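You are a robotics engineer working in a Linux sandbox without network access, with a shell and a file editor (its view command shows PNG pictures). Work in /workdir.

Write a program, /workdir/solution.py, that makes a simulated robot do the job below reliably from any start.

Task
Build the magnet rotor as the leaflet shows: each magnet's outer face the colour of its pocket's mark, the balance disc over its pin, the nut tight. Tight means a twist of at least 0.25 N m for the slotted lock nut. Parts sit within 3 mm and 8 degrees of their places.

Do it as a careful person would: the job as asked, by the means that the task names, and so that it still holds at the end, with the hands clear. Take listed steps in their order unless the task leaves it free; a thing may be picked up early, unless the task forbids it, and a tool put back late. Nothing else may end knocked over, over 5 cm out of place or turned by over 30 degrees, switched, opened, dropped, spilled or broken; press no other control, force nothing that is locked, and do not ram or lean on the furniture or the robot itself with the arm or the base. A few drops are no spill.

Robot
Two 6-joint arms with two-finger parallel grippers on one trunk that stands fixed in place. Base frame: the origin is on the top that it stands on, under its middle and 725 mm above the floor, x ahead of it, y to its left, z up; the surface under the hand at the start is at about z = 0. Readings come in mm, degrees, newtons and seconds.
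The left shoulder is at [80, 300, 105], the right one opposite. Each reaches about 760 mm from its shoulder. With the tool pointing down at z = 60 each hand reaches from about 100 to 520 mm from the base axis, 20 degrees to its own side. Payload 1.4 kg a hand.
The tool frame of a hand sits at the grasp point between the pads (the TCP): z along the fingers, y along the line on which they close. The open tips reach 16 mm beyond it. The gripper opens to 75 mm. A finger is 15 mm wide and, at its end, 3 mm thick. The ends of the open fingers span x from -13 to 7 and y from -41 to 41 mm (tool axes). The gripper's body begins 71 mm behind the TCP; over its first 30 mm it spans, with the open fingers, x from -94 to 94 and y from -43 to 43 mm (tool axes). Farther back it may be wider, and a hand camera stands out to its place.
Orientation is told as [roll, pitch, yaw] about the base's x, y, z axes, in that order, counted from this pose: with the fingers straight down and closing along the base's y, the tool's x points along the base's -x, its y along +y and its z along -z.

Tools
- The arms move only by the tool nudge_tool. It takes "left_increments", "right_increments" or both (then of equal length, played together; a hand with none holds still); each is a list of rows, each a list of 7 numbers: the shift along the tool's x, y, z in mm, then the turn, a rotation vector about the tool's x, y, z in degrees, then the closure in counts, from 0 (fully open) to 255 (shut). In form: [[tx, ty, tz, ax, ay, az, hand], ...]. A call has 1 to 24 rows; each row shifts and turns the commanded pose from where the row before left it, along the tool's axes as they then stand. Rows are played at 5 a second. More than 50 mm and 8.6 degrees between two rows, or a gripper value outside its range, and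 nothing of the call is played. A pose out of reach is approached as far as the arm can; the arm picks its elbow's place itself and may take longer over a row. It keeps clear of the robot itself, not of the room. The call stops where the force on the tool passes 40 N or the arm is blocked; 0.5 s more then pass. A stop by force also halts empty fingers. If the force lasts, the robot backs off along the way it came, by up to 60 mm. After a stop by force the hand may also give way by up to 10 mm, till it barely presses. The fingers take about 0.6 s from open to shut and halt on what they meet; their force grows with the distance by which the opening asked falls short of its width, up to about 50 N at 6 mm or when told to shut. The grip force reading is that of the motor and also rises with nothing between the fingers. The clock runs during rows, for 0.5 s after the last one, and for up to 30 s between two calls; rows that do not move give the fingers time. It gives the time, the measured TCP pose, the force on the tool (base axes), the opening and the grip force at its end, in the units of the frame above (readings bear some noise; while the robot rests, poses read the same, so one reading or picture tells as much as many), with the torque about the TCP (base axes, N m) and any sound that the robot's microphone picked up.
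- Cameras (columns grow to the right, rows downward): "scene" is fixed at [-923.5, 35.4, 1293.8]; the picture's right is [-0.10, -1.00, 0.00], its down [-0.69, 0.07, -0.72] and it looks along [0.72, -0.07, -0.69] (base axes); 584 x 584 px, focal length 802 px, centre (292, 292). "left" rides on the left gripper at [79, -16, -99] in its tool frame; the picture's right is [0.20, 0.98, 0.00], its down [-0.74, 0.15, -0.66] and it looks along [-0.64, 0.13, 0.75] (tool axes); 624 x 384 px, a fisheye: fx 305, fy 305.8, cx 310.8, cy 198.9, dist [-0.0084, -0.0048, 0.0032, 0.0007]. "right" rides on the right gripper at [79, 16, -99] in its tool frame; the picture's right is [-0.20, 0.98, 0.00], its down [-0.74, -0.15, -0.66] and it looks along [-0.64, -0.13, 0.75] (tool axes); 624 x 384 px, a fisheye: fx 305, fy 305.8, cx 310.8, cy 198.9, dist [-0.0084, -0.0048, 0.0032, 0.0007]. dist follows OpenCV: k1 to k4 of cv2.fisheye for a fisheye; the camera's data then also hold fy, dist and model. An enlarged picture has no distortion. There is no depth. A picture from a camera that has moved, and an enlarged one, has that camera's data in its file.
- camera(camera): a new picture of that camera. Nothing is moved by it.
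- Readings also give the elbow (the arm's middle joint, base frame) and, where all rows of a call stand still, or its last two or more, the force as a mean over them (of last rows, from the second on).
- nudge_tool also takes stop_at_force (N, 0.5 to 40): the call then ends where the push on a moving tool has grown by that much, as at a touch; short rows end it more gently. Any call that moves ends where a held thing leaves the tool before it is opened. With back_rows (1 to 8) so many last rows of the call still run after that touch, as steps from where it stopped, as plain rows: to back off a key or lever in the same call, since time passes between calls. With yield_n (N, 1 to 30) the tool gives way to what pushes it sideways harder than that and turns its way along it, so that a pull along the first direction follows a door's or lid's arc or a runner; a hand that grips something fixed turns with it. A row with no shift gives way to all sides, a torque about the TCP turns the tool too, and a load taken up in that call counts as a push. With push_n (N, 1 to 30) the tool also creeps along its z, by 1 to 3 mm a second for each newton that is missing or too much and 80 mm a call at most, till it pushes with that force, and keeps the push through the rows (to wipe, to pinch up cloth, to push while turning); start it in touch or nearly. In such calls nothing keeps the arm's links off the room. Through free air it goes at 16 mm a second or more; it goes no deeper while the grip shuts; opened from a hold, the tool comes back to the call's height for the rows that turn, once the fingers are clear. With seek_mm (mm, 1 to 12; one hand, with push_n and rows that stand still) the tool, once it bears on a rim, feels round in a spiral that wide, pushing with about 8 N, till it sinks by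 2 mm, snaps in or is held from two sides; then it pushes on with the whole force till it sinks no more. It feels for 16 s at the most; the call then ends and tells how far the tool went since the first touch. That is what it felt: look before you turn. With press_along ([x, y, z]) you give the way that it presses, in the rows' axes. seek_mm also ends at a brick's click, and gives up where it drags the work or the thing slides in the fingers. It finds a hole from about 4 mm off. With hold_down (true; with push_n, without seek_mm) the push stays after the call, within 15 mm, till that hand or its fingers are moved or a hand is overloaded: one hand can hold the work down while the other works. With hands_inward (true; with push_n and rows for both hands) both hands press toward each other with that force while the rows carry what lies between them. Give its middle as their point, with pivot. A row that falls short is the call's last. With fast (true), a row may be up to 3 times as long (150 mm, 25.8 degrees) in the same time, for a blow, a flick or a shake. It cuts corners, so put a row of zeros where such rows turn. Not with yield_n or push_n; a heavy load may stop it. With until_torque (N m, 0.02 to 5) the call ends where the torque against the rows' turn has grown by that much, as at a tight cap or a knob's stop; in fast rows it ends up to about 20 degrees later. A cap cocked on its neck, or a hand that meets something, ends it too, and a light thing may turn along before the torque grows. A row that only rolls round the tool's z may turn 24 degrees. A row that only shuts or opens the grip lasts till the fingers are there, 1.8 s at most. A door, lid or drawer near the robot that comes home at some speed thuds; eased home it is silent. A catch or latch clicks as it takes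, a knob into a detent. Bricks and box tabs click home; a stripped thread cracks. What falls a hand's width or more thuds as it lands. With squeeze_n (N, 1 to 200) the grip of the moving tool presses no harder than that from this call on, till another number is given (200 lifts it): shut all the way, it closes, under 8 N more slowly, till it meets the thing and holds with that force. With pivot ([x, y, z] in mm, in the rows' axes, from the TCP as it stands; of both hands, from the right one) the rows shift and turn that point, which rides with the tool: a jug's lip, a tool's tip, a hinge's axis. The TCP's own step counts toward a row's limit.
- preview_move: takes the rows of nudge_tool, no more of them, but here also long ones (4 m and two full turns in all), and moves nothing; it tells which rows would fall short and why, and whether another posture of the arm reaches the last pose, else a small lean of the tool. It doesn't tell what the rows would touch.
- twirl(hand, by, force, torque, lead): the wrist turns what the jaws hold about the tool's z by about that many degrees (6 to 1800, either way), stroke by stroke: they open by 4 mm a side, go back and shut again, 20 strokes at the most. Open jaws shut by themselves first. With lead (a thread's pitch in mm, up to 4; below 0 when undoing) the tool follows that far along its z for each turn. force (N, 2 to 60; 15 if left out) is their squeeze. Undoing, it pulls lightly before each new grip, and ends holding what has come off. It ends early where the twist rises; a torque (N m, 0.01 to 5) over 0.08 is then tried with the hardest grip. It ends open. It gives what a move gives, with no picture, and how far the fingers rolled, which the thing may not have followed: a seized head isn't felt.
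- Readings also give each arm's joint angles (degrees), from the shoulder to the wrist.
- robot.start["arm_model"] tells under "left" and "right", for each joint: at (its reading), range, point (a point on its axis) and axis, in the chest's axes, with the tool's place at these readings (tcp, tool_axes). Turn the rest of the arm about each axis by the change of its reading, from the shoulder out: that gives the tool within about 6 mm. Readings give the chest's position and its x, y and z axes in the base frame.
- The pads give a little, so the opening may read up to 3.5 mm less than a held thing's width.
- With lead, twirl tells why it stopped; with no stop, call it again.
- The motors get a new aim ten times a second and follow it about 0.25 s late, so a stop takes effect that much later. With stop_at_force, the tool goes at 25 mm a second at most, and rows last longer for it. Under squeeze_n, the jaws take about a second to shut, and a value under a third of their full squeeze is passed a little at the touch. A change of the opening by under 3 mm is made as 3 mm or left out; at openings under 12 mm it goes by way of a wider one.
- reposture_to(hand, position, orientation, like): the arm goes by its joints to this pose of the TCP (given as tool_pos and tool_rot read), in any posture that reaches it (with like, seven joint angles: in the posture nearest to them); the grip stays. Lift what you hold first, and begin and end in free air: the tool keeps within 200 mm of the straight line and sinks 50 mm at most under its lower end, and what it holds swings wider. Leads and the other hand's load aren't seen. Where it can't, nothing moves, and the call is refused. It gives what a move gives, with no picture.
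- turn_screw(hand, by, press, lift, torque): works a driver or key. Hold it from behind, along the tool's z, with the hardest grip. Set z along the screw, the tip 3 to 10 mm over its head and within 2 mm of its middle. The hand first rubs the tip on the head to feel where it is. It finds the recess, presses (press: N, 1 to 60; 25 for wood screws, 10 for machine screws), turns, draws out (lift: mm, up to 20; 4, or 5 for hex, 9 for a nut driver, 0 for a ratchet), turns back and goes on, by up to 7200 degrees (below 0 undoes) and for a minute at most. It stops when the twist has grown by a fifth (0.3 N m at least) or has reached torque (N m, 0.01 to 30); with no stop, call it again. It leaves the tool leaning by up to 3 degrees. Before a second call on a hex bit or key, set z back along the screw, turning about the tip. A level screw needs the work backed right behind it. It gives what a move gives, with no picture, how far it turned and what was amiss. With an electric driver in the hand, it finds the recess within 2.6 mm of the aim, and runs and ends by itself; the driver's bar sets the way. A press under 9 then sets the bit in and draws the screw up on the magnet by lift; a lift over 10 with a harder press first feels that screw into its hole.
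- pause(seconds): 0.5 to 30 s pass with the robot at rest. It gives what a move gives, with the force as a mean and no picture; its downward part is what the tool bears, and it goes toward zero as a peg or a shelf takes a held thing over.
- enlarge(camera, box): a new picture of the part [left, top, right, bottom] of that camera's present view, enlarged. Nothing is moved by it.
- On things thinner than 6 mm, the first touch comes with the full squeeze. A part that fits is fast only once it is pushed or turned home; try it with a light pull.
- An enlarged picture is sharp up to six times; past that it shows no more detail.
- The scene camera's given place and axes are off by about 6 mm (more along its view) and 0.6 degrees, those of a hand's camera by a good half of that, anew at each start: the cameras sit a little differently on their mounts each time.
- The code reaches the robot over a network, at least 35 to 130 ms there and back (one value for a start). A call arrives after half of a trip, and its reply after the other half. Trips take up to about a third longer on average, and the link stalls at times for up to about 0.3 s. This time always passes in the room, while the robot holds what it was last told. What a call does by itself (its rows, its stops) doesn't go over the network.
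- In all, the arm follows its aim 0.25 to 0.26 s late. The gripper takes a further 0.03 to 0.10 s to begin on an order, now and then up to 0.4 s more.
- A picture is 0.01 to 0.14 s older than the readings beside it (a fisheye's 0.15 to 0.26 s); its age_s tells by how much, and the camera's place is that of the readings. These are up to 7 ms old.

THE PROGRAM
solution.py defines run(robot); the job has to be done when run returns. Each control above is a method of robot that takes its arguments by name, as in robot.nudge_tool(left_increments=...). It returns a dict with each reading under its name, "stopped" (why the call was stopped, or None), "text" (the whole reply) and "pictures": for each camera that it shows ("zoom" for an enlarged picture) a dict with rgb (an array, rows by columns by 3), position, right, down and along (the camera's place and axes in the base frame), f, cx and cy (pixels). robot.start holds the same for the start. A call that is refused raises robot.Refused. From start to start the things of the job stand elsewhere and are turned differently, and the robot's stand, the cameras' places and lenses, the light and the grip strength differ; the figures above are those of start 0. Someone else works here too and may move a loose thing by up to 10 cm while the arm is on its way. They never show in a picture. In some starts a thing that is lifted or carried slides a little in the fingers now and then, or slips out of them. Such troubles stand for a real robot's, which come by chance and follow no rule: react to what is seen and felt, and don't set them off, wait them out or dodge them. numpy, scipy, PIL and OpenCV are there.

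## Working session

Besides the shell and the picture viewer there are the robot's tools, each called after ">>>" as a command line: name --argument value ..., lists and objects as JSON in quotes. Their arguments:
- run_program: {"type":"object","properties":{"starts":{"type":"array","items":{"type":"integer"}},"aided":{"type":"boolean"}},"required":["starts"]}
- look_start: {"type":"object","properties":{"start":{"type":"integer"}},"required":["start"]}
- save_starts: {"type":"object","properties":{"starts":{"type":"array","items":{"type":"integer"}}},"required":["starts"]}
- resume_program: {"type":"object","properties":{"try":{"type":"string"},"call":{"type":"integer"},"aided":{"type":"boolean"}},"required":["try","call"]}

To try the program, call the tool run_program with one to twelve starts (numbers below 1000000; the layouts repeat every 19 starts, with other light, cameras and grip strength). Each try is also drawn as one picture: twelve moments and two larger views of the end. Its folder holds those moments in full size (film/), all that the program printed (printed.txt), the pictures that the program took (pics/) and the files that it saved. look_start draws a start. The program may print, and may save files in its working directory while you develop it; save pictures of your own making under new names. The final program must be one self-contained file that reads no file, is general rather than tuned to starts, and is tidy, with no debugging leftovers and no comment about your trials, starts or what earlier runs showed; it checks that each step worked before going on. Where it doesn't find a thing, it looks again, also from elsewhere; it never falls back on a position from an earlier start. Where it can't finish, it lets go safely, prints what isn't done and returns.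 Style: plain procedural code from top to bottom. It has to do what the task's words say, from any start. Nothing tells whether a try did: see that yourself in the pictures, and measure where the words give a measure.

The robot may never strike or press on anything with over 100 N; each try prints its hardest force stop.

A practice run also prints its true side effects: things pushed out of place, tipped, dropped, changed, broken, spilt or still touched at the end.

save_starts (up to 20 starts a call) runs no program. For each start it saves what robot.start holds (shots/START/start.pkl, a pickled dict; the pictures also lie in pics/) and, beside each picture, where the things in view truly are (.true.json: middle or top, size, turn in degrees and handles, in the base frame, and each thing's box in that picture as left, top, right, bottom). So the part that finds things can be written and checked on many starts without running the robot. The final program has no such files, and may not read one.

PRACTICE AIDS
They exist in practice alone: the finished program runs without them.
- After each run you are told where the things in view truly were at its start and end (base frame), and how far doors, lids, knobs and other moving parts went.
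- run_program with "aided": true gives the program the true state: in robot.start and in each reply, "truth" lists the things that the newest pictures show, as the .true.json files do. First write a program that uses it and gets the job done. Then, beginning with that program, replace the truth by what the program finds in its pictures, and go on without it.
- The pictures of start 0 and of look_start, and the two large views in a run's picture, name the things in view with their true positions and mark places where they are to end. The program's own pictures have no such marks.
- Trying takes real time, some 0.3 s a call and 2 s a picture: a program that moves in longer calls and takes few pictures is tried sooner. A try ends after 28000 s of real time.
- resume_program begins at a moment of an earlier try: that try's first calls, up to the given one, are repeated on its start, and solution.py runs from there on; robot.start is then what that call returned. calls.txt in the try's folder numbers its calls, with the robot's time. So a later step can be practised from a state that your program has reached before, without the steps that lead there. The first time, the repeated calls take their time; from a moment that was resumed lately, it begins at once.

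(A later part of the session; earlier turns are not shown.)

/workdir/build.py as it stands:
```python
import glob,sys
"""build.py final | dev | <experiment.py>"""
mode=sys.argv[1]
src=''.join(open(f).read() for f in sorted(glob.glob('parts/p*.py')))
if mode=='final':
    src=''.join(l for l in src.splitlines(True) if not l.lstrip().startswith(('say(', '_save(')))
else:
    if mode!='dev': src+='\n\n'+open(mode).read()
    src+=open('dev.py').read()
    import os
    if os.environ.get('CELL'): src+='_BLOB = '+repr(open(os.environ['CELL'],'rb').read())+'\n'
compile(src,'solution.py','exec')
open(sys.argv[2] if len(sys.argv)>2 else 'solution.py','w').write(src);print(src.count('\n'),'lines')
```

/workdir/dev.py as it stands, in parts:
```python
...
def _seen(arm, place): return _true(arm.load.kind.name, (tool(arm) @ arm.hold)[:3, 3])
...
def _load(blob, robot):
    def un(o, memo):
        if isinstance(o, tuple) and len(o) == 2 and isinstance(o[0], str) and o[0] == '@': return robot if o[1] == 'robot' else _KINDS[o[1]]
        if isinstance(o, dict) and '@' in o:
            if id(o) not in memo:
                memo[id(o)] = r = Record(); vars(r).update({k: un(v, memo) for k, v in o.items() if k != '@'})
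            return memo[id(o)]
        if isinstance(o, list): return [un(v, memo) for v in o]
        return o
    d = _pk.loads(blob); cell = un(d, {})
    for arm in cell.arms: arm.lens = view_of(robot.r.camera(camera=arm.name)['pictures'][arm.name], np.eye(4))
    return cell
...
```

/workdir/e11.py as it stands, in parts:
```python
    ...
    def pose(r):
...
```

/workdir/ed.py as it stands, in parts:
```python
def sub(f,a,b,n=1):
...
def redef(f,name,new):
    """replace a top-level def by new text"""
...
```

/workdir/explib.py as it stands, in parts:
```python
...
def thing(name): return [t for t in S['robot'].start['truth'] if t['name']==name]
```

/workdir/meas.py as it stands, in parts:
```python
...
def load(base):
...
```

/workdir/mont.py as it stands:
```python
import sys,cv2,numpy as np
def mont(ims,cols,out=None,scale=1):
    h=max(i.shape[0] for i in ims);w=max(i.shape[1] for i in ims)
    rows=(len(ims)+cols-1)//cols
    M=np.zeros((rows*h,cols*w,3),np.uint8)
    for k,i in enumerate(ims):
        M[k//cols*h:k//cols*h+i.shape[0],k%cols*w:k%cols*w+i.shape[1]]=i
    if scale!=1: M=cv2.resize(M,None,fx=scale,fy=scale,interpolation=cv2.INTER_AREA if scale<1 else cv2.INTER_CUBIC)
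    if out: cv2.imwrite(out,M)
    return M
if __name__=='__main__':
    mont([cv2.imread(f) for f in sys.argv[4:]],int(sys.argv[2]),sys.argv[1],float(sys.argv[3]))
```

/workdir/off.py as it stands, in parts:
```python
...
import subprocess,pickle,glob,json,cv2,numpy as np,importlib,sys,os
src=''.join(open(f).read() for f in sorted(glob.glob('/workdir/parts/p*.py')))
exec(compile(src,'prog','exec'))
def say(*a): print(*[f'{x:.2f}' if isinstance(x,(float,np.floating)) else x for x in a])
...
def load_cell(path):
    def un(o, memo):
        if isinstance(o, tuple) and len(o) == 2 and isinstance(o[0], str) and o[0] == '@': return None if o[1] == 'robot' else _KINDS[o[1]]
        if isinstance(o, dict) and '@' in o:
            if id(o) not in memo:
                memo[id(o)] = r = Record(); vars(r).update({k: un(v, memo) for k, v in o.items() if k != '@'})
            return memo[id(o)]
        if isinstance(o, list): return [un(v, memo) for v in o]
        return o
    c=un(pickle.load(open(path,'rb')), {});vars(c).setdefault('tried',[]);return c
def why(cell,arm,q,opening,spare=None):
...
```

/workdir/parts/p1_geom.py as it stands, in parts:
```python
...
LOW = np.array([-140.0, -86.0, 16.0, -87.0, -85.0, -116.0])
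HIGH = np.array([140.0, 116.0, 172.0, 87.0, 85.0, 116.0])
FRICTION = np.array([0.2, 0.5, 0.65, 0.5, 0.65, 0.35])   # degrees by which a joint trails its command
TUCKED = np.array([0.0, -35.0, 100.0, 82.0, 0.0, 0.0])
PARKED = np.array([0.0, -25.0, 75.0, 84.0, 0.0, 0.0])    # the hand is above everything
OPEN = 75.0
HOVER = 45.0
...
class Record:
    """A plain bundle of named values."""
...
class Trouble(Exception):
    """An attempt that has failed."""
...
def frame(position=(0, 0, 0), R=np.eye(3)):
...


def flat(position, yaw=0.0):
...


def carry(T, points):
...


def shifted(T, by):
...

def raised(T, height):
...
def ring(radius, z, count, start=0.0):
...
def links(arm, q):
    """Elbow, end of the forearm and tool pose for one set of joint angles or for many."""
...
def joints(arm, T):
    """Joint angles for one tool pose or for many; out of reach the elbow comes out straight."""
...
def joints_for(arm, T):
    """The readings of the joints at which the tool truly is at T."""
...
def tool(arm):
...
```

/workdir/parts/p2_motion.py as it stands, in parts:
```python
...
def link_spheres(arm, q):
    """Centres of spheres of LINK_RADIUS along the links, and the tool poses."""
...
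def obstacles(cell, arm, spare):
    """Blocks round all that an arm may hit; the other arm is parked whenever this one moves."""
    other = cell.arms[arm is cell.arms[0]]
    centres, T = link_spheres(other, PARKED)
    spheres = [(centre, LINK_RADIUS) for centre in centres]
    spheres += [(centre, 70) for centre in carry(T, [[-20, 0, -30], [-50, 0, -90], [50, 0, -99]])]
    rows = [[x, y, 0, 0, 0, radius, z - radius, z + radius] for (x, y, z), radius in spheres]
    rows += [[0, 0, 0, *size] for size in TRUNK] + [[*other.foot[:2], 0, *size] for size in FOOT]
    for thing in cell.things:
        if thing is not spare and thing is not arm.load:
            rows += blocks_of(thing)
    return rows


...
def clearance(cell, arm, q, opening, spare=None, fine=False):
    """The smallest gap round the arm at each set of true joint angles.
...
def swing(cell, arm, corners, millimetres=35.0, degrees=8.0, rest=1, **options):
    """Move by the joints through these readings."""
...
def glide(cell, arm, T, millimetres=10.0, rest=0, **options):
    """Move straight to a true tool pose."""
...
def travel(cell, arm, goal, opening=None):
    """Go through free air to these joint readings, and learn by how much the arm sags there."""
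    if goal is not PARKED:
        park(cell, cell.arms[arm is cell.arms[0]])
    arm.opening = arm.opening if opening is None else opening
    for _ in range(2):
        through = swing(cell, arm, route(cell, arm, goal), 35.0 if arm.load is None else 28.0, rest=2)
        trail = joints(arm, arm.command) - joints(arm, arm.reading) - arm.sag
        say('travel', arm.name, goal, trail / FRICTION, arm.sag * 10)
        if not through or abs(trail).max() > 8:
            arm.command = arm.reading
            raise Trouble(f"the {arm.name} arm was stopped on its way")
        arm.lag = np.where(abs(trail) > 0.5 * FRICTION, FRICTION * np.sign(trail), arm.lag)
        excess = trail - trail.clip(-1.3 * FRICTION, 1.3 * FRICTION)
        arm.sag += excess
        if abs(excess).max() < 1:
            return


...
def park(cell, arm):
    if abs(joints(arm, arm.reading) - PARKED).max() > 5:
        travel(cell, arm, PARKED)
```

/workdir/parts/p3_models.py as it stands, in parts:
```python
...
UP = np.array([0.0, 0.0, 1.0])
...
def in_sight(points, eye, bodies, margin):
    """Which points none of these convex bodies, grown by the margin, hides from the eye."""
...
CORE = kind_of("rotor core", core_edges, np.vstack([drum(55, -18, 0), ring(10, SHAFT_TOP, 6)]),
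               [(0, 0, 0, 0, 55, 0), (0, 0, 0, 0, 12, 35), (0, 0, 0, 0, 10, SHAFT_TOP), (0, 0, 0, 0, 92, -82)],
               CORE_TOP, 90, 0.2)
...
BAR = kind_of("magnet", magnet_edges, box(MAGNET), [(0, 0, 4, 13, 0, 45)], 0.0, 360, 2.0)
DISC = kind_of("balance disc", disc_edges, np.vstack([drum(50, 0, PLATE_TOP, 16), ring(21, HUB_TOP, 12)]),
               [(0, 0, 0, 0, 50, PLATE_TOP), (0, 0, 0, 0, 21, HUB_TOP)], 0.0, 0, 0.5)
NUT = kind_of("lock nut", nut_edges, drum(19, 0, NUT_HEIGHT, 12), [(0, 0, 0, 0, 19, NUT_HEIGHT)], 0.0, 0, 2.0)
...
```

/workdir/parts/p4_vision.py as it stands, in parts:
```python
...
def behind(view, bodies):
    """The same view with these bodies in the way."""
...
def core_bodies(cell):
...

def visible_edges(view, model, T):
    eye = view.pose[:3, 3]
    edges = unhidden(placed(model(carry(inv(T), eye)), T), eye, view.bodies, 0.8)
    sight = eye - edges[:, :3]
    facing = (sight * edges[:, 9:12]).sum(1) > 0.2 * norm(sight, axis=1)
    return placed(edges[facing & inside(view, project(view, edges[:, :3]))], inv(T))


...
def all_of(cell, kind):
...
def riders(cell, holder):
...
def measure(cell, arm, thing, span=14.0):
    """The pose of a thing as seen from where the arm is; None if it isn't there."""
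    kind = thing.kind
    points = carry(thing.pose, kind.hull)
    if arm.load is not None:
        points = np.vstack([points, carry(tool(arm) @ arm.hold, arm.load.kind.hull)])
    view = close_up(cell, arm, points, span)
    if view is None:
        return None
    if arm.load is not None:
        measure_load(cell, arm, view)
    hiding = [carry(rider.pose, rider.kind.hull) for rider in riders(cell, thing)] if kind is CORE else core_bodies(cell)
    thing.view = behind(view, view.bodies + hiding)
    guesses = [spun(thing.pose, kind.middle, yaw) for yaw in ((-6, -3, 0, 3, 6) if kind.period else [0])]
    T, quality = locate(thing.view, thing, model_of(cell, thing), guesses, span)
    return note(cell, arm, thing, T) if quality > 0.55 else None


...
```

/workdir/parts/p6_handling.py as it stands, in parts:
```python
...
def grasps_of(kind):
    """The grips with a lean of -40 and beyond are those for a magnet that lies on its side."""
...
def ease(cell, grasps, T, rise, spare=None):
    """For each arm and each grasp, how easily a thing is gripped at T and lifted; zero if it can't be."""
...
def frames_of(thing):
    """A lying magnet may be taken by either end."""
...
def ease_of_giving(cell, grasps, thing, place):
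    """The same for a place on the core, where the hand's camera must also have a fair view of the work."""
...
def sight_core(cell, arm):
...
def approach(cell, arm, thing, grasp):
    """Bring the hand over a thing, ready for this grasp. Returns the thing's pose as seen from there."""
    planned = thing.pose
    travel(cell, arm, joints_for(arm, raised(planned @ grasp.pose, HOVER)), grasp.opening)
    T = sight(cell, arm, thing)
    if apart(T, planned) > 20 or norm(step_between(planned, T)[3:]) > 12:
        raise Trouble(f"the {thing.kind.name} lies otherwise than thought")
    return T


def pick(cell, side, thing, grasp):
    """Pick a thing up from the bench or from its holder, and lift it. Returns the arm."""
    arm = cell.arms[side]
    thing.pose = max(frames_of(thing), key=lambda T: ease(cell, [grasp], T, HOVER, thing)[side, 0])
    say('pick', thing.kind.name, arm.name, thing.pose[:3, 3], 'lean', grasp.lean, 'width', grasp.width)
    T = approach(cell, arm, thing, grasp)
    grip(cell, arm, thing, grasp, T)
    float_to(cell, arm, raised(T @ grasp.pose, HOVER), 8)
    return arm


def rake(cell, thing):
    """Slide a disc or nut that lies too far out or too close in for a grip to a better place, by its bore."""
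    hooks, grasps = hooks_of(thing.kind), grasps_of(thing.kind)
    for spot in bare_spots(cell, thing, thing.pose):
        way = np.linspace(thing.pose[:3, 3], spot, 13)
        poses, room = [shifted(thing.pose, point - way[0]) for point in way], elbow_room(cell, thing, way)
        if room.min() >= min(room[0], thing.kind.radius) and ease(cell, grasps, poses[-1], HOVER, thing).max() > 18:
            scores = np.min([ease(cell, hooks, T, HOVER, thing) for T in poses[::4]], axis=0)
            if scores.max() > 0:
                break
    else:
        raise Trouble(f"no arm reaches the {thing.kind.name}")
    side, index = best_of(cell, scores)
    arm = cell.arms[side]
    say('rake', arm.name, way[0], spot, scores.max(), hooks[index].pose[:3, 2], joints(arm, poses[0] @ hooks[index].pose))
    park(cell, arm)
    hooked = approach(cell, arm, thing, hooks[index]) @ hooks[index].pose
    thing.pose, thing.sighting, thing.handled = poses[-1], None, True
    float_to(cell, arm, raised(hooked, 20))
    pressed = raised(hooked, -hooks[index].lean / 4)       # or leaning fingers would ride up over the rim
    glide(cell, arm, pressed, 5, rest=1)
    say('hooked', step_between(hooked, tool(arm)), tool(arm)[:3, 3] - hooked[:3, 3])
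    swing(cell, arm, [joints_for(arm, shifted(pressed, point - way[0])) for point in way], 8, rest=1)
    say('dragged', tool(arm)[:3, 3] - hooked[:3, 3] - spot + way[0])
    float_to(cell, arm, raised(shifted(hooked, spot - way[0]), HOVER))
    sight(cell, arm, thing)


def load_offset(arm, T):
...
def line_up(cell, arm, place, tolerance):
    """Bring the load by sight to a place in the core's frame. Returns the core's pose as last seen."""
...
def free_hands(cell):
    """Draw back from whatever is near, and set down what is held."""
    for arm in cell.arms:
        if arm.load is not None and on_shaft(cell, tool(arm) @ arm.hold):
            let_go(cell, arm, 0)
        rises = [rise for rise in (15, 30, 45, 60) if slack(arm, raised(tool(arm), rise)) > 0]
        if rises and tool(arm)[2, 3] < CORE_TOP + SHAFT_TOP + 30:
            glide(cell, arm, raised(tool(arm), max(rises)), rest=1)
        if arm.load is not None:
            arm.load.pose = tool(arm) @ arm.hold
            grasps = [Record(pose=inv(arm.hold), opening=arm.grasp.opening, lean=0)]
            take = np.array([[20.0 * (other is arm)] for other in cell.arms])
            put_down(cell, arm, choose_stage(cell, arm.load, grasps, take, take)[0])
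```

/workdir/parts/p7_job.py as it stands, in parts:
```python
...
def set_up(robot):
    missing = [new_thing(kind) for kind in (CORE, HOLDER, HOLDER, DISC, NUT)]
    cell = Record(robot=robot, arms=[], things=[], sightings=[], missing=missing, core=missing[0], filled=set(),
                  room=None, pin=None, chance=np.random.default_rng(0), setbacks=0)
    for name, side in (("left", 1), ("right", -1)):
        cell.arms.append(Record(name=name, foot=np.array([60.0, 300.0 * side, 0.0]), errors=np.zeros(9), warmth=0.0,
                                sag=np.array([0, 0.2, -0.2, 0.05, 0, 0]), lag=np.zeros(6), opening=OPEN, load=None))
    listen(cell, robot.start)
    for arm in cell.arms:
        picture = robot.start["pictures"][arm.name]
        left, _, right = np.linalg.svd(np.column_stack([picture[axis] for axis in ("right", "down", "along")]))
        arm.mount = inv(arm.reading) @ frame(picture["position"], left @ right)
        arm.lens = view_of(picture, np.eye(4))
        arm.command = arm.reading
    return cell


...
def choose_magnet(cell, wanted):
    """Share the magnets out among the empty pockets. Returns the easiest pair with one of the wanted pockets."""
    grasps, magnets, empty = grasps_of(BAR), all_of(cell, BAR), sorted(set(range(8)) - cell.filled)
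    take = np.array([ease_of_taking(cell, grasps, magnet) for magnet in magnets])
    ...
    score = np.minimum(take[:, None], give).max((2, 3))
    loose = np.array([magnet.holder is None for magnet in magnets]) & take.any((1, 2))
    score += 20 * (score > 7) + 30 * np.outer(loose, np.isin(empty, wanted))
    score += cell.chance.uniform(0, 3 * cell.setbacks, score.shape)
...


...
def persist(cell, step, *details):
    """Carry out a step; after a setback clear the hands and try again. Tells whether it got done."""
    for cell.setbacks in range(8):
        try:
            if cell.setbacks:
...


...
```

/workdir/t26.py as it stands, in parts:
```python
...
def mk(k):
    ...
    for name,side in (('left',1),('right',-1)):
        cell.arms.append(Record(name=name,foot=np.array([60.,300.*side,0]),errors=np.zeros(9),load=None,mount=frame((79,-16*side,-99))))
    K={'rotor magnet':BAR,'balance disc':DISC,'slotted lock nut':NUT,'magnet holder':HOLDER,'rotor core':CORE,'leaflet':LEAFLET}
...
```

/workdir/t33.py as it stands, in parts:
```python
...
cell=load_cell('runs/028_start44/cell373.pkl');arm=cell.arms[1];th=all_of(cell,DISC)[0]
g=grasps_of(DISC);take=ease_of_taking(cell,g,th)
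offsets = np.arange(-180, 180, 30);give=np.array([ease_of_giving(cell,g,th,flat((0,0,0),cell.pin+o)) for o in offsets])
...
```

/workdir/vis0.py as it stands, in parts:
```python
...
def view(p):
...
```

```bash
cd /workdir && cp -r parts parts_v2 && cat > tmp/edit1.py <<'EOF'
import sys; sys.path.insert(0,'/workdir')
from ed import *
# ---- route
redef('p2','route','''
def detours(cell, start, goal, scatter):
    """Ways from one set of joint readings to another, the low ones first, with their corners scattered by chance."""
    for shares in sorted(itertools.product((0, 0.08, 0.2, 0.4, 0.7, 1), repeat=2), key=sum):
        corners = np.array([q + share * np.r_[0, (PARKED - q)[1:5], 0] for q, share in zip((start, goal), shares)])
        if scatter:
            corners = cell.chance.normal(corners, scatter).clip(LOW + [3, 3, 14, 3, 3, 3], HIGH - 3)
        yield [*corners, goal]


def route(cell, arm, goal):
    """Joint readings through which the arm gets to the goal: as low a way as stays well clear."""
    start = joints(arm, arm.reading)
    wanted = min(25.0, clearance(cell, arm, np.array([start, goal]) + arm.errors[:6], arm.opening).min() - 1)
    for scatter in (0, 6, 6, 12, 12, 12, 18, 18, 24, 24):
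        ways = []
        for corners in detours(cell, start, goal, scatter):
            path = np.vstack([np.linspace(a, b, 2 + int(abs(b - a).max())) for a, b in zip([start] + corners, corners)])
            gap = clearance(cell, arm, path + arm.errors[:6], arm.opening)
            if gap.min() >= wanted and (gap < 25).sum() <= 8:
                return corners
            if gap.min() >= min(wanted, 5):
                ways.append(((25 - gap).clip(0).sum(), corners))
        if ways:
            return min(ways, key=lambda way: way[0])[1]
    raise Trouble(f"the {arm.name} arm finds no clear way")
''')
# ---- screens
sub('p4','''def visible_edges(view, model, T):''','''def screens(cell, thing):
    """The bodies that may hide a thing."""
    if thing.kind is CORE:
        return [carry(rider.pose, rider.kind.hull) for rider in riders(cell, thing)]
    magnets = [magnet for magnet in all_of(cell, BAR) if thing not in (magnet, magnet.holder)]
    return core_bodies(cell) + [carry(magnet.pose, BAR.hull) for magnet in magnets]


def visible_edges(view, model, T):''')
sub('p4','''    hiding = [carry(rider.pose, rider.kind.hull) for rider in riders(cell, thing)] if kind is CORE else core_bodies(cell)
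    thing.view = behind(view, view.bodies + hiding)
''','''    thing.view = behind(view, view.bodies + screens(cell, thing))
''')
redef('p6','ease_of_taking','''
def ease_on_bench(cell, grasps, thing, T):
    """The same on the bench, where a grip counts for less if it has been tried in vain or gives no view of the thing."""
    score, poses = ease(cell, grasps, T, HOVER, thing), T @ np.array([grasp.pose for grasp in grasps])
    for side, arm in enumerate(cell.arms):
        eyes = (raised(poses, HOVER) @ arm.mount)[:, :3, 3]
        doubts = 1.5 * ~in_sight(eyes, carry(T, thing.kind.middle), [] if thing.holder else screens(cell, thing), 3)
        for old in arm.tried:
            doubts += norm((poses - old) * [1, 1, 1, 0.02], axis=(1, 2)) < 0.7
        score[side] = score[side].clip(max=32 / (1 + 2.5 * doubts))
    return score


def ease_of_taking(cell, grasps, thing):
    return np.max([ease_on_bench(cell, grasps, thing, T) for T in frames_of(thing)], axis=0)
''')
sub('p6','''    planned = thing.pose
''','''    planned = thing.pose
    arm.tried.append(planned @ grasp.pose)
''')
sub('p6','key=lambda T: ease(cell, [grasp], T, HOVER, thing)[side, 0])','key=lambda T: ease_on_bench(cell, [grasp], thing, T)[side, 0])')
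sub('p6','np.min([ease(cell, hooks, T, HOVER, thing) for T in poses[::4]], axis=0)','np.min([ease_on_bench(cell, hooks, thing, T) for T in poses[::4]], axis=0)')
sub('p7','''    for cell.setbacks in range(8):
''','''    for arm in cell.arms:
        arm.tried = []
    for cell.setbacks in range(10):
''')
sub('p7','score += 20 * (score > 7) + 30 * np.outer(loose, np.isin(empty, wanted))','score += 20 * (score > 7) + 30 / (1 + cell.setbacks) * np.outer(loose, np.isin(empty, wanted))')
# ---- insertion
sub('p1','''TUCKED =''','''STIFFNESS = np.array([80.0, 80.0, 80.0, 10.0, 10.0, 10.0])   # N m to the radian
TUCKED =''')
redef('p6','enter','''
def give_way(arm, q, force):
    """Degrees by which the soft joints yield to a force on the load."""
    T = links(arm, q + 0.01 * np.vstack([np.zeros(6), np.eye(6)]))[2] @ arm.hold
    levers = (T[1:, :3, 3] - T[0, :3, 3]) / np.radians(0.01) / 1000
    return np.degrees(levers @ force / STIFFNESS)


def skid_of(arm):
    """How far the load would skid along a rim for each millimetre that the hand is pressed down on it."""
    q = joints(arm, arm.reading)
    way = ((links(arm, q + give_way(arm, q, UP))[2] - links(arm, q)[2]) @ arm.hold)[:3, 3]
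    return way / way[2] * [1, 1, 0]


def feel_round(cell, arm, T):
    """Press the load lightly on a rim and lead it in a spiral round the tool pose T."""
    spiral = np.tile(ring(1, 0, 8), (3, 1)) * np.linspace(2.7, 8, 24)[:, None]
    q = joints_for(arm, np.array([T, *(shifted(T, step) for step in spiral), T]))
    swing(cell, arm, q + give_way(arm, q[0], -2.5 * UP), 30)


def enter(cell, arm, mouth, above, tolerance):
    """Take the load to a mouth, given in the core's frame, and lower it in; where it lands on the rim, feel round."""
    travel(cell, arm, joints_for(arm, cell.core.pose @ raised(mouth, above) @ inv(arm.hold)))
    for attempt in range(6):
        aim = -1.4 * skid_of(arm) @ (cell.core.pose @ mouth)[:3, :3] + cell.chance.normal(0, 0.3 * attempt, 3) * [1, 1, 0]
        goal = line_up(cell, arm, mouth @ frame(aim + 3.5 * UP), tolerance) @ mouth
        glide(cell, arm, goal @ frame(aim - 7 * UP) @ inv(arm.hold), 3.5, rest=1)
        say('enter', attempt, aim, load_offset(arm, goal))
        if load_offset(arm, goal)[2] > -3.5:
            feel_round(cell, arm, goal @ inv(arm.hold))
            say('  felt', load_offset(arm, goal))
        if load_offset(arm, goal)[2] < -2:
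            glide(cell, arm, goal @ frame(-12 * UP) @ inv(arm.hold), 3.5, rest=1)
        core = sight_core(cell, arm)
        off = load_offset(arm, core @ mouth)
        say('  seen', off, _seen(arm, mouth))
        if off[2] < -6 and norm(off[:2]) < 4:
            return core
        glide(cell, arm, raised(tool(arm), 4 - off[2]), 4, rest=1)
    raise Trouble(f"the {arm.load.kind.name} does not go in")
''')
EOF
python tmp/edit1.py && sed -i "s/vars(c).setdefault('tried',\[\]);return c/[vars(a).setdefault('tried',[]) for a in c.arms];return c/" off.py && sed -i "s/errors=np.zeros(9),load=None,/errors=np.zeros(9),load=None,tried=[],/" t26.py && cat >> t33.py <<'EOF'
import time
arm.opening=56
for seed in range(5):
    cell.chance=np.random.default_rng(seed);t=time.time()
    try:
        c=route(cell,arm,goal);path=np.vstack([np.linspace(a,b,30) for a,b in zip([start]+c,c)]);print(np.array(c).round(),clearance(cell,arm,path+arm.errors[:6],56).min(),time.time()-t)
    except Trouble as e: print(e,time.time()-t)
EOF
python t33.py; python t26.py
```

```text
[ 9.51  1.44 99.03 73.49 30.71 75.5 ] [ 77.62  52.61  40.02  83.1   -7.75 -69.45]
0 53 [ 64.  42.  52.  81.   0. -39.] (-53.1, 30, [474, 35, -36, 215, 68, 10, -50, 203])
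0.2 72 [ 78.  44.  44.  83.  -7. -69.] (-21.6, 48, [154, 300, 0, 0, 0, 70, 312, 452])
0.4 81 [ 78.  44.  44.  83.  -7. -69.] (-21.5, 48, [154, 300, 0, 0, 0, 70, 312, 452])
0.7 63 [ 78.   4.  62.  84.  -3. -69.] (-61.9, 32, [0, 0, 0, 0, 0, 46, -50, 900])
1 71 [ 78.   4.  62.  84.  -3. -69.] (-60.1, 32, [0, 0, 0, 0, 0, 46, -50, 900])
the right arm finds no clear way 7.536585807800293
[[-11.  -5.  74.  84.  49.  57.]
 [ 73.  30.  68.  84.  57. -69.]
 [ 78.  53.  40.  83.  -8. -69.]] 1.3032898902893066 6.166546106338501
the right arm finds no clear way 7.88344669342041
the right arm finds no clear way 7.773682594299316
the right arm finds no clear way 7.007505416870117
 0 core [ 332. -163.] | disc [108. 112.] take 31(343) direct 24 |  nut [ 534. -491.] take 28(113) direct 25 | take [31 31 31 31 31 29 29 26] give [26 23 21 26 22 27 27 23] pairs [27 23 19 21 21 26 27 21]
 1 core [ 332. -163.] | disc [171.  77.] take 31(523) direct 26 |  nut [ 533. -448.] take 30(127) direct 26 | take [31 31 31 31 31 27 27 26] give [26 23 21 26 22 27 27 23] pairs [20 26 22 26 27 27 22 21]
 2 core [ 332. -163.] | disc [106.  86.] take 31(306) direct 25 |  nut [ 648. -248.] take 20(26) direct 20 | take [31 31 31 31 31 31 31 29] give [26 23 21 26 22 27 27 23] pairs [26 22 20 26 21 22 27 27]
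 3 core [350. -20.] | disc [ 694. -142.] take 11(5) direct 0 |  nut [ 155. -166.] take 31(323) direct 25 | take [25 20 27 23 31 31 31 31] give [25 26 25 21 21 21 25 26] pairs [25 20 23 21 21 26 21 23]
 4 core [ 368. -198.] | disc [131. 135.] take 31(406) direct 26 |  nut [ 471. -457.] take 31(254) direct 26 | take [31 31 31 31 27 27 25 23] give [26 20 23 26 25 27 27 21] pairs [25 21 27 26 23 21 25 10]
 5 core [ 403. -233.] | disc [148.  63.] take 31(484) direct 26 |  nut [ 504. -403.] take 31(200) direct 26 | take [31 31 31 31 26 22 25 20] give [21  8 23 23 26 27 27 21] pairs [22 27 27 26  8 21 21 20]
 6 core [ 297. -198.] | disc [150. 173.] take 31(228) direct 26 |  nut [ 490. -414.] take 31(215) direct 28 | take [31 31 31 31 31 31 31 30] give [26 23 23 26 21 27 27 21] pairs [25 19 22 23 21 27 24 21]
 7 core [ 270. -200.] | disc [258. 204.] take 31(399) direct 22 |  nut [ 137. -252.] take 0(0) direct 0 | take [31 31 31 31 31 31 31 31] give [21 25 23 20 26 21 27 27] pairs [20 20 21 23 26 25 27 27]
 8 core [ 332. -163.] | disc [185. 200.] take 31(288) direct 22 |  nut [ 588. -296.] take 25(85) direct 25 | take [31 31 31 31 31 31 31 31] give [26 23 21 26 22 27 27 23] pairs [20 22 23 26 26 27 20 27]
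 9 core [ 332. -163.] | disc [153.  69.] take 31(462) direct 26 |  nut [ 519. -348.] take 31(216) direct 26 | take [31 31 31 31 27 23 27 23] give [26 23 21 26 22 27 27 23] pairs [27 27 26 20 19 21 23 21]
10 core [ 332. -163.] | disc [ 44. 138.] take 28(39) direct 12 |  nut [ 250. -291.] take 31(251) direct 26 | take [31 31 31 31 31 25 31 25] give [26 23 21 26 22 27 27 23] pairs [18 22 27 27 26 21 23 21]
11 core [ 332. -163.] | disc [155. 195.] take 29(161) direct 22 |  nut [ 442. -123.] take 31(11) direct 26 | take [31 31 31 27 31 31 31 31] give [26 23 21 26 22 27 27 23] pairs [17 22 26 21 21 27 23 27]
12 core [ 403. -233.] | disc [189.  -7.] take 31(585) direct 26 |  nut [ 662. -212.] take 18(13) direct 18 | take [31 31 31 31 31 27 27 26] give [21  8 23 23 26 27 27 21] pairs [ 8 26 21 27 22 21 27 21]
13 core [332. 163.] | disc [538. 450.] take 28(122) direct 25 |  nut [379.  16.] take 31(417) direct 26 | take [31 31 31 31 31 31 31 31] give [22 26 21 23 26 23 27 27] pairs [26 27 26 23 23 22 19 27]
14 core [332. 163.] | disc [543. 480.] take 26(105) direct 25 |  nut [  79. -121.] take 31(196) direct 25 | take [31 31 31 31 31 31 31 31] give [22 26 21 23 26 23 27 27] pairs [23 27 21 27 23 26 22 26]
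15 core [ 297. -127.] | disc [194. 165.] take 31(403) direct 26 |  nut [ 523. -240.] take 31(195) direct 26 | take [31 31 31 31 31 31 31 31] give [23 23 21 23 25 27 27 26] pairs [21 22 27 27 23 26 21 21]
16 core [ 403. -233.] | disc [191. 121.] take 31(546) direct 26 |  nut [ 266. -394.] take 31(329) direct 26 | take [31 31 31 31 29 29 25 21] give [21  8 23 23 26 27 27 21] pairs [21 27 21 24 21 21 25  8]
17 core [332. 163.] | disc [578. 456.] take 24(67) direct 24 |  nut [103.  -1.] take 30(89) direct 18 | take [31 26 31 27 31 31 31 31] give [22 26 21 23 26 23 27 27] pairs [26 26 27 21 27 23 22 20]
18 core [350. -20.] | disc [677.  10.] take 0(0) direct 0 |  nut [ 84. -81.] take 31(150) direct 24 | take [25 22 27 23 31 31 31 31] give [25 26 25 21 21 21 25 26] pairs [25 21 21 21 26 21 26 23]
```

```bash
cd /workdir && cat > tmp/edit2.py <<'EOF'
import sys; sys.path.insert(0,'/workdir')
from ed import *
redef('p2','detours','''
def rated_way(cell, arm, corners):
    """A way through these joint readings, with its smallest gap and a cost for all that it passes closely."""
    path = np.vstack([np.linspace(a, b, 2 + int(abs(b - a).max())) for a, b in zip(corners, corners[1:])])
    gap = clearance(cell, arm, path + arm.errors[:6], arm.opening)
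    return Record(corners=corners, least=gap.min(), tight=(gap < 25).sum(), cost=((25 - gap).clip(0)**3).sum())
''')
redef('p2','route','''
def route(cell, arm, goal):
    """Joint readings through which the arm gets to the goal: as low a way as stays well clear.

    Where no plain arch will do, the corners of the best one are shifted by trial and error.
    """
    start, ways = joints(arm, arm.reading), []
    wanted = min(25.0, clearance(cell, arm, np.array([start, goal]) + arm.errors[:6], arm.opening).min() - 1)
    for shares in sorted(itertools.product((0, 0.08, 0.2, 0.4, 0.7, 1), repeat=2), key=sum):
        arch = [q + share * np.r_[0, (PARKED - q)[1:5], 0] for q, share in zip((start, goal), shares)]
        ways.append(rated_way(cell, arm, [start, *arch, goal]))
        if ways[-1].least >= wanted and ways[-1].tight <= 8:
            return ways[-1].corners[1:]
    best = min(ways, key=lambda way: way.cost)
    for scatter in (3, 6, 12) * 100:
        if best.least < min(wanted, 15):
            arch = cell.chance.normal(best.corners[1:3], scatter).clip(LOW + [3, 3, 14, 3, 3, 3], HIGH - 3)
            best = min(best, rated_way(cell, arm, [start, *arch, goal]), key=lambda way: way.cost)
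    if best.least < min(wanted, 5):
        raise Trouble(f"the {arm.name} arm finds no clear way")
    return best.corners[1:]
''')
sub('p2','centres, T = link_spheres(other, PARKED)','centres, T = link_spheres(other, other.parked)')
sub('p2','if goal is not PARKED:','if goal is not arm.parked:')
sub('p2','''    if abs(joints(arm, arm.reading) - PARKED).max() > 5:
        travel(cell, arm, PARKED)''','''    if abs(joints(arm, arm.reading) - arm.parked).max() > 5:
        travel(cell, arm, arm.parked)''')
EOF
python tmp/edit2.py && grep -n PARKED parts/*.py; cat > t36.py <<'EOF'
from t26 import *
import time
for sw in (0,30,45,60):
  print('swing',sw)
  for k in range(19):
    cell=mk(k);s=f'{k:2d}'
    cell.things=[t for t in cell.things if t.kind is not BAR]
    for a in cell.arms: a.parked=PARKED+[sw*np.sign(a.foot[1]),0,0,0,0,0]
    for kind in (DISC,NUT):
        th=all_of(cell,kind)[0];g=grasps_of(kind);take=ease_of_taking(cell,g,th)
        places=[flat((0,0,0 if kind is DISC else 18),a) for a in range(0,360,30)]
        give=np.array([ease_of_giving(cell,g,th,p) for p in places]);d=np.minimum(take,give)
        s+=f' | take {take.max():.0f} direct {d.max():.0f}'
        if d.max()<=7: continue
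        n,side,i=np.unravel_index(d.argmax(),d.shape);arm=cell.arms[side];arm.opening=g[i].opening
        q1=joints_for(arm,raised(th.pose@g[i].pose,45));q2=joints_for(arm,raised(cell.core.pose@flat((0,0,72))@frame(R=places[n][:3,:3])@g[i].pose,0))
        for a,b,load in ((arm.parked,q1,None),(q1,q2,th)):
            arm.reading=links(arm,a)[2];arm.load=load;arm.hold=inv(g[i].pose);t=time.time()
            try: c=route(cell,arm,b);s+=f' {rated_way(cell,arm,[a]+list(c)).least:.0f}({time.time()-t:.0f}s)'
            except Trouble: s+=' XXX'
            arm.load=None
    print(s)
EOF
python t36.py > tmp/t36.txt; awk '/swing/{n++;k=0;next}{a[k]=a[k] sprintf("%-78s",$0);k++; if(n%2==0){print a[k-1];a[k-1]=""}}' tmp/t36.txt
```

```text
parts/p1_geom.py:28:PARKED = np.array([0.0, -25.0, 75.0, 84.0, 0.0, 0.0])    # the hand is above everything
parts/p2_motion.py:209:        arch = [q + share * np.r_[0, (PARKED - q)[1:5], 0] for q, share in zip((start, goal), shares)]
parts/p5_search.py:215:    q = np.array([[inward * swing, *PARKED[1:4], 30 * side, -108 * side] for side in (1, -1) for swing in swings[::side]])
parts/p7_job.py:27:    swing(cell, arm, [TUCKED, PARKED], rest=2)
parts/p7_job.py:33:        for q in [PARKED, *lookouts(cell, arm, (0, 35))]:
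 0 | take 31 direct 24 24(0s) 24(0s) | take 28 direct 25 35(0s) 22(0s)         0 | take 31 direct 24 24(0s) 24(0s) | take 28 direct 25 35(0s) 22(0s)        
 1 | take 31 direct 26 35(0s) 33(0s) | take 30 direct 26 35(0s) 22(0s)         1 | take 31 direct 26 35(0s) 33(0s) | take 30 direct 26 35(0s) 22(0s)        
 2 | take 31 direct 25 18(0s) 18(0s) | take 20 direct 20 35(0s) 22(0s)         2 | take 31 direct 25 18(0s) 18(0s) | take 20 direct 20 35(0s) 22(0s)        
 3 | take 11 direct 0 | take 31 direct 25 35(0s) 22(0s)                        3 | take 11 direct 0 | take 31 direct 25 27(0s) 22(0s)                       
 4 | take 31 direct 26 16(0s) 16(0s) | take 31 direct 26 35(0s) 22(0s)         4 | take 31 direct 26 16(0s) 16(0s) | take 31 direct 26 35(0s) 22(0s)        
 5 | take 31 direct 26 35(0s) 33(0s) | take 31 direct 26 35(0s) 22(0s)         5 | take 31 direct 26 35(0s) 33(0s) | take 31 direct 26 35(0s) 22(0s)        
 6 | take 31 direct 26 9(5s) 9(7s) | take 31 direct 28 35(0s) 22(0s)           6 | take 31 direct 26 13(1s) 11(1s) | take 31 direct 28 35(0s) 22(0s)        
 7 | take 31 direct 22 15(0s) 15(0s) | take 0 direct 0                         7 | take 31 direct 24 35(0s) 26(0s) | take 0 direct 0                        
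 8 | take 31 direct 22 17(1s) 15(4s) | take 25 direct 25 35(0s) 22(0s)         8 | take 31 direct 25 24(0s) 24(0s) | take 25 direct 25 35(0s) 22(0s)        
 9 | take 31 direct 26 35(0s) 27(0s) | take 31 direct 26 35(0s) 22(0s)         9 | take 31 direct 26 35(0s) 27(0s) | take 31 direct 26 35(0s) 22(0s)        
10 | take 28 direct 12 9(0s) -4(1s) | take 31 direct 26 34(0s) 22(0s)         10 | take 28 direct 12 9(0s) -4(1s) | take 31 direct 26 34(0s) 22(0s)         
11 | take 29 direct 22 15(1s) 7(1s) | take 31 direct 26 21(0s) 21(0s)         11 | take 29 direct 24 21(0s) 7(0s) | take 31 direct 26 21(0s) 21(0s)         
12 | take 31 direct 26 35(0s) 28(0s) | take 18 direct 18 11(0s) 11(1s)        12 | take 31 direct 26 35(0s) 28(0s) | take 18 direct 18 11(0s) 11(1s)        
13 | take 28 direct 25 35(0s) 33(0s) | take 31 direct 26 35(0s) 22(0s)        13 | take 28 direct 25 35(0s) 33(0s) | take 31 direct 26 30(0s) 22(0s)        
14 | take 26 direct 25 35(0s) 33(0s) | take 31 direct 25 35(0s) 17(1s)        14 | take 26 direct 25 35(0s) 33(0s) | take 31 direct 25 35(0s) 17(1s)        
15 | take 31 direct 26 20(0s) 16(1s) | take 31 direct 26 35(0s) 22(0s)        15 | take 31 direct 26 35(0s) 32(0s) | take 31 direct 26 35(0s) 22(0s)        
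16 | take 31 direct 26 35(0s) 33(0s) | take 31 direct 26 35(0s) 22(0s)        16 | take 31 direct 26 35(0s) 33(0s) | take 31 direct 26 35(0s) 22(0s)        
17 | take 24 direct 24 35(0s) 25(0s) | take 31 direct 23 21(0s) 21(0s)        17 | take 24 direct 24 35(0s) 25(0s) | take 31 direct 23 21(0s) 21(0s)        
18 | take 0 direct 0 | take 31 direct 24 13(1s) 13(1s)                        18 | take 0 direct 0 | take 31 direct 24 12(1s) 13(1s)                        
 0 | take 31 direct 24 24(0s) 24(0s) | take 28 direct 25 35(0s) 22(0s)         0 | take 31 direct 24 24(0s) 24(0s) | take 28 direct 25 35(0s) 22(0s)        
 1 | take 31 direct 26 28(0s) 33(0s) | take 30 direct 26 35(0s) 22(0s)         1 | take 31 direct 26 30(0s) 33(0s) | take 30 direct 26 35(0s) 22(0s)        
 2 | take 31 direct 25 18(0s) 18(0s) | take 20 direct 20 35(0s) 22(0s)         2 | take 31 direct 25 18(0s) 18(0s) | take 20 direct 20 35(0s) 22(0s)        
 3 | take 11 direct 0 | take 31 direct 25 35(0s) 22(0s)                        3 | take 11 direct 0 | take 31 direct 25 35(0s) 22(0s)                       
 4 | take 31 direct 26 16(0s) 16(0s) | take 31 direct 26 35(0s) 22(0s)         4 | take 31 direct 26 16(0s) 16(0s) | take 31 direct 26 35(0s) 22(0s)        
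 5 | take 31 direct 26 35(0s) 33(0s) | take 31 direct 26 35(0s) 22(0s)         5 | take 31 direct 26 35(0s) 33(0s) | take 31 direct 26 35(0s) 22(0s)        
 6 | take 31 direct 26 13(1s) 11(1s) | take 31 direct 28 35(0s) 22(0s)         6 | take 31 direct 26 13(1s) 11(1s) | take 31 direct 28 35(0s) 22(0s)        
 7 | take 31 direct 24 35(0s) 26(0s) | take 0 direct 0                         7 | take 31 direct 24 30(0s) 26(0s) | take 0 direct 0                        
 8 | take 31 direct 25 29(0s) 29(0s) | take 25 direct 25 35(0s) 22(0s)         8 | take 31 direct 25 28(0s) 29(0s) | take 25 direct 25 35(0s) 22(0s)        
 9 | take 31 direct 26 35(0s) 27(0s) | take 31 direct 26 35(0s) 22(0s)         9 | take 31 direct 26 35(0s) 27(0s) | take 31 direct 26 35(0s) 22(0s)        
10 | take 28 direct 12 9(0s) -4(1s) | take 31 direct 26 34(0s) 22(0s)         10 | take 28 direct 12 9(0s) -4(1s) | take 31 direct 26 34(0s) 22(0s)         
11 | take 29 direct 24 21(0s) 7(0s) | take 31 direct 26 21(0s) 21(0s)         11 | take 29 direct 24 20(0s) 7(0s) | take 31 direct 26 21(0s) 21(0s)         
12 | take 31 direct 26 35(0s) 28(0s) | take 18 direct 18 11(0s) 11(1s)        12 | take 31 direct 26 28(0s) 28(0s) | take 18 direct 18 11(0s) 11(1s)        
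13 | take 28 direct 25 35(0s) 33(0s) | take 31 direct 26 29(0s) 22(0s)        13 | take 28 direct 25 35(0s) 33(0s) | take 31 direct 26 29(0s) 22(0s)        
14 | take 26 direct 25 35(0s) 33(0s) | take 31 direct 25 35(0s) 17(1s)        14 | take 26 direct 25 35(0s) 33(0s) | take 31 direct 25 35(0s) 17(1s)        
15 | take 31 direct 26 33(0s) 32(0s) | take 31 direct 26 35(0s) 22(0s)        15 | take 31 direct 26 30(0s) 32(0s) | take 31 direct 26 35(0s) 22(0s)        
16 | take 31 direct 26 35(0s) 33(0s) | take 31 direct 26 35(0s) 22(0s)        16 | take 31 direct 26 35(0s) 33(0s) | take 31 direct 26 35(0s) 22(0s)        
17 | take 24 direct 24 35(0s) 25(0s) | take 31 direct 23 21(0s) 21(0s)        17 | take 24 direct 24 35(0s) 25(0s) | take 31 direct 23 21(0s) 21(0s)        
18 | take 0 direct 0 | take 31 direct 24 12(1s) 13(1s)                        18 | take 0 direct 0 | take 31 direct 24 13(1s) 13(1s)                        
```

```bash
cd /workdir && cat > tmp/edit3.py <<'EOF'
import sys; sys.path.insert(0,'/workdir')
from ed import *
sub('p7','''sag=np.array([0, 0.2, -0.2, 0.05, 0, 0]), lag=np.zeros(6), opening=OPEN, load=None))''','''sag=np.array([0, 0.2, -0.2, 0.05, 0, 0]), lag=np.zeros(6), opening=OPEN, load=None,
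                                parked=PARKED + [40 * side, 0, 0, 0, 0, 0], tried=[]))''')
sub('dev.py','''    for arm in cell.arms: arm.lens =''','''    for arm in cell.arms: vars(arm).setdefault('tried', []); vars(arm).setdefault('parked', PARKED + [40 * np.sign(arm.foot[1]), 0, 0, 0, 0, 0])
    for arm in cell.arms: arm.lens =''')
sub('off.py',"[vars(a).setdefault('tried',[]) for a in c.arms]","[(vars(a).setdefault('tried',[]),vars(a).setdefault('parked',PARKED+[40*np.sign(a.foot[1]),0,0,0,0,0])) for a in c.arms]")
sub('t26.py',"tried=[],","tried=[],parked=PARKED+[40*side,0,0,0,0,0],")
EOF
python tmp/edit3.py && python build.py dev && for d in runs/02[68]_start*; do grep -B3 -E "SETBACK the (fingers|magnet sticks|magnet sits)" $d/dev.txt | cut -c1-200 | sed "s|^|${d: -2} |"; done
```

```text
2038 lines
10 [614 968] fit 267 q 0.85 n 102 [-0.1 -0.   0.7  0.7 -0.5  0. ]
10 [614 968] on shaft lock nut 0.85 [-0.1 -0.  18.7  0.7 -0.5  0. ] [([332.0, -163.0, 124.0], -131.0, 0, [118.0, 131.0])]
10 [621 976] grip [-1.2 -1.6 -3.7  0.2 -0.1  0. ] width 51.50
10 [622 977] SETBACK the fingers did not close on the lock nut
49 [123 213] slid? 0.49 [ 0.2  0.2  0.  -0.7  0.   0.2] 0.44 [ 5.  -0.2 -5.4  0.4 -4.9  0.2]
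49 [123 213] fit 69 q 0.93 n 237 [-0.1 -0.1  0.8 -0.5 -0.1 -0.1]
49 [123 213] line up [-2.6 -1.4 27.  -0.3 -0.9  0.2] [ 0.  0.  0. -0. -0.  0.] [([305.0, -132.0, 152.0], 135.0, 1, [129.0, 174.0])]
49 [123 213] SETBACK the magnet sits badly in the fingers
55 [360 505] fit 142 q 0.85 n 118 [ 0.1 -0.7 -1.  -0.2  0.3 -0. ]
55 [360 505]   seen [-2.4 -0.9 -7.6  0.3  1.   0. ] [([333.0, 120.0, 106.0], 90.0, 4, [84.0, 129.0])]
55 [361 508] deep 5 [-4.  -0.2 10.  -0.5  1.2 -0.3]
55 [361 508] SETBACK the magnet sticks in its pocket
55 --
55 [675 1038] fit 235 q 0.87 n 101 [-0.1 -0.2  0.1 -0.4  0.6  0. ]
55 [675 1038] on shaft lock nut 0.87 [  0.2   0.1  18.1  -0.9  -0.3 150. ] [([332.0, 163.0, 124.0], 166.0, 0, [118.0, 131.0])]
55 [682 1046] grip [ 4.2  0.4 -2.1 -0.1  0.1  0.9] width 51.80
55 [683 1047] SETBACK the fingers did not close on the lock nut
62 [572 758] slots [np.float64(1.0), np.float64(0.0), np.float64(0.0), np.float64(1.0)]
62 [573 760] float [-1.9 -0.4  0.2  0.1  0.1 -0.1] [-0.9 -5.5 11.9 -6.5  1.2 -0.7] [0 1 1 1 1 0]
62 [580 767] grip [-4.7 -1.3 -1.   0.5 -0.6 -0.1] width 22.20
62 [581 768] SETBACK the fingers did not close on the magnet
```

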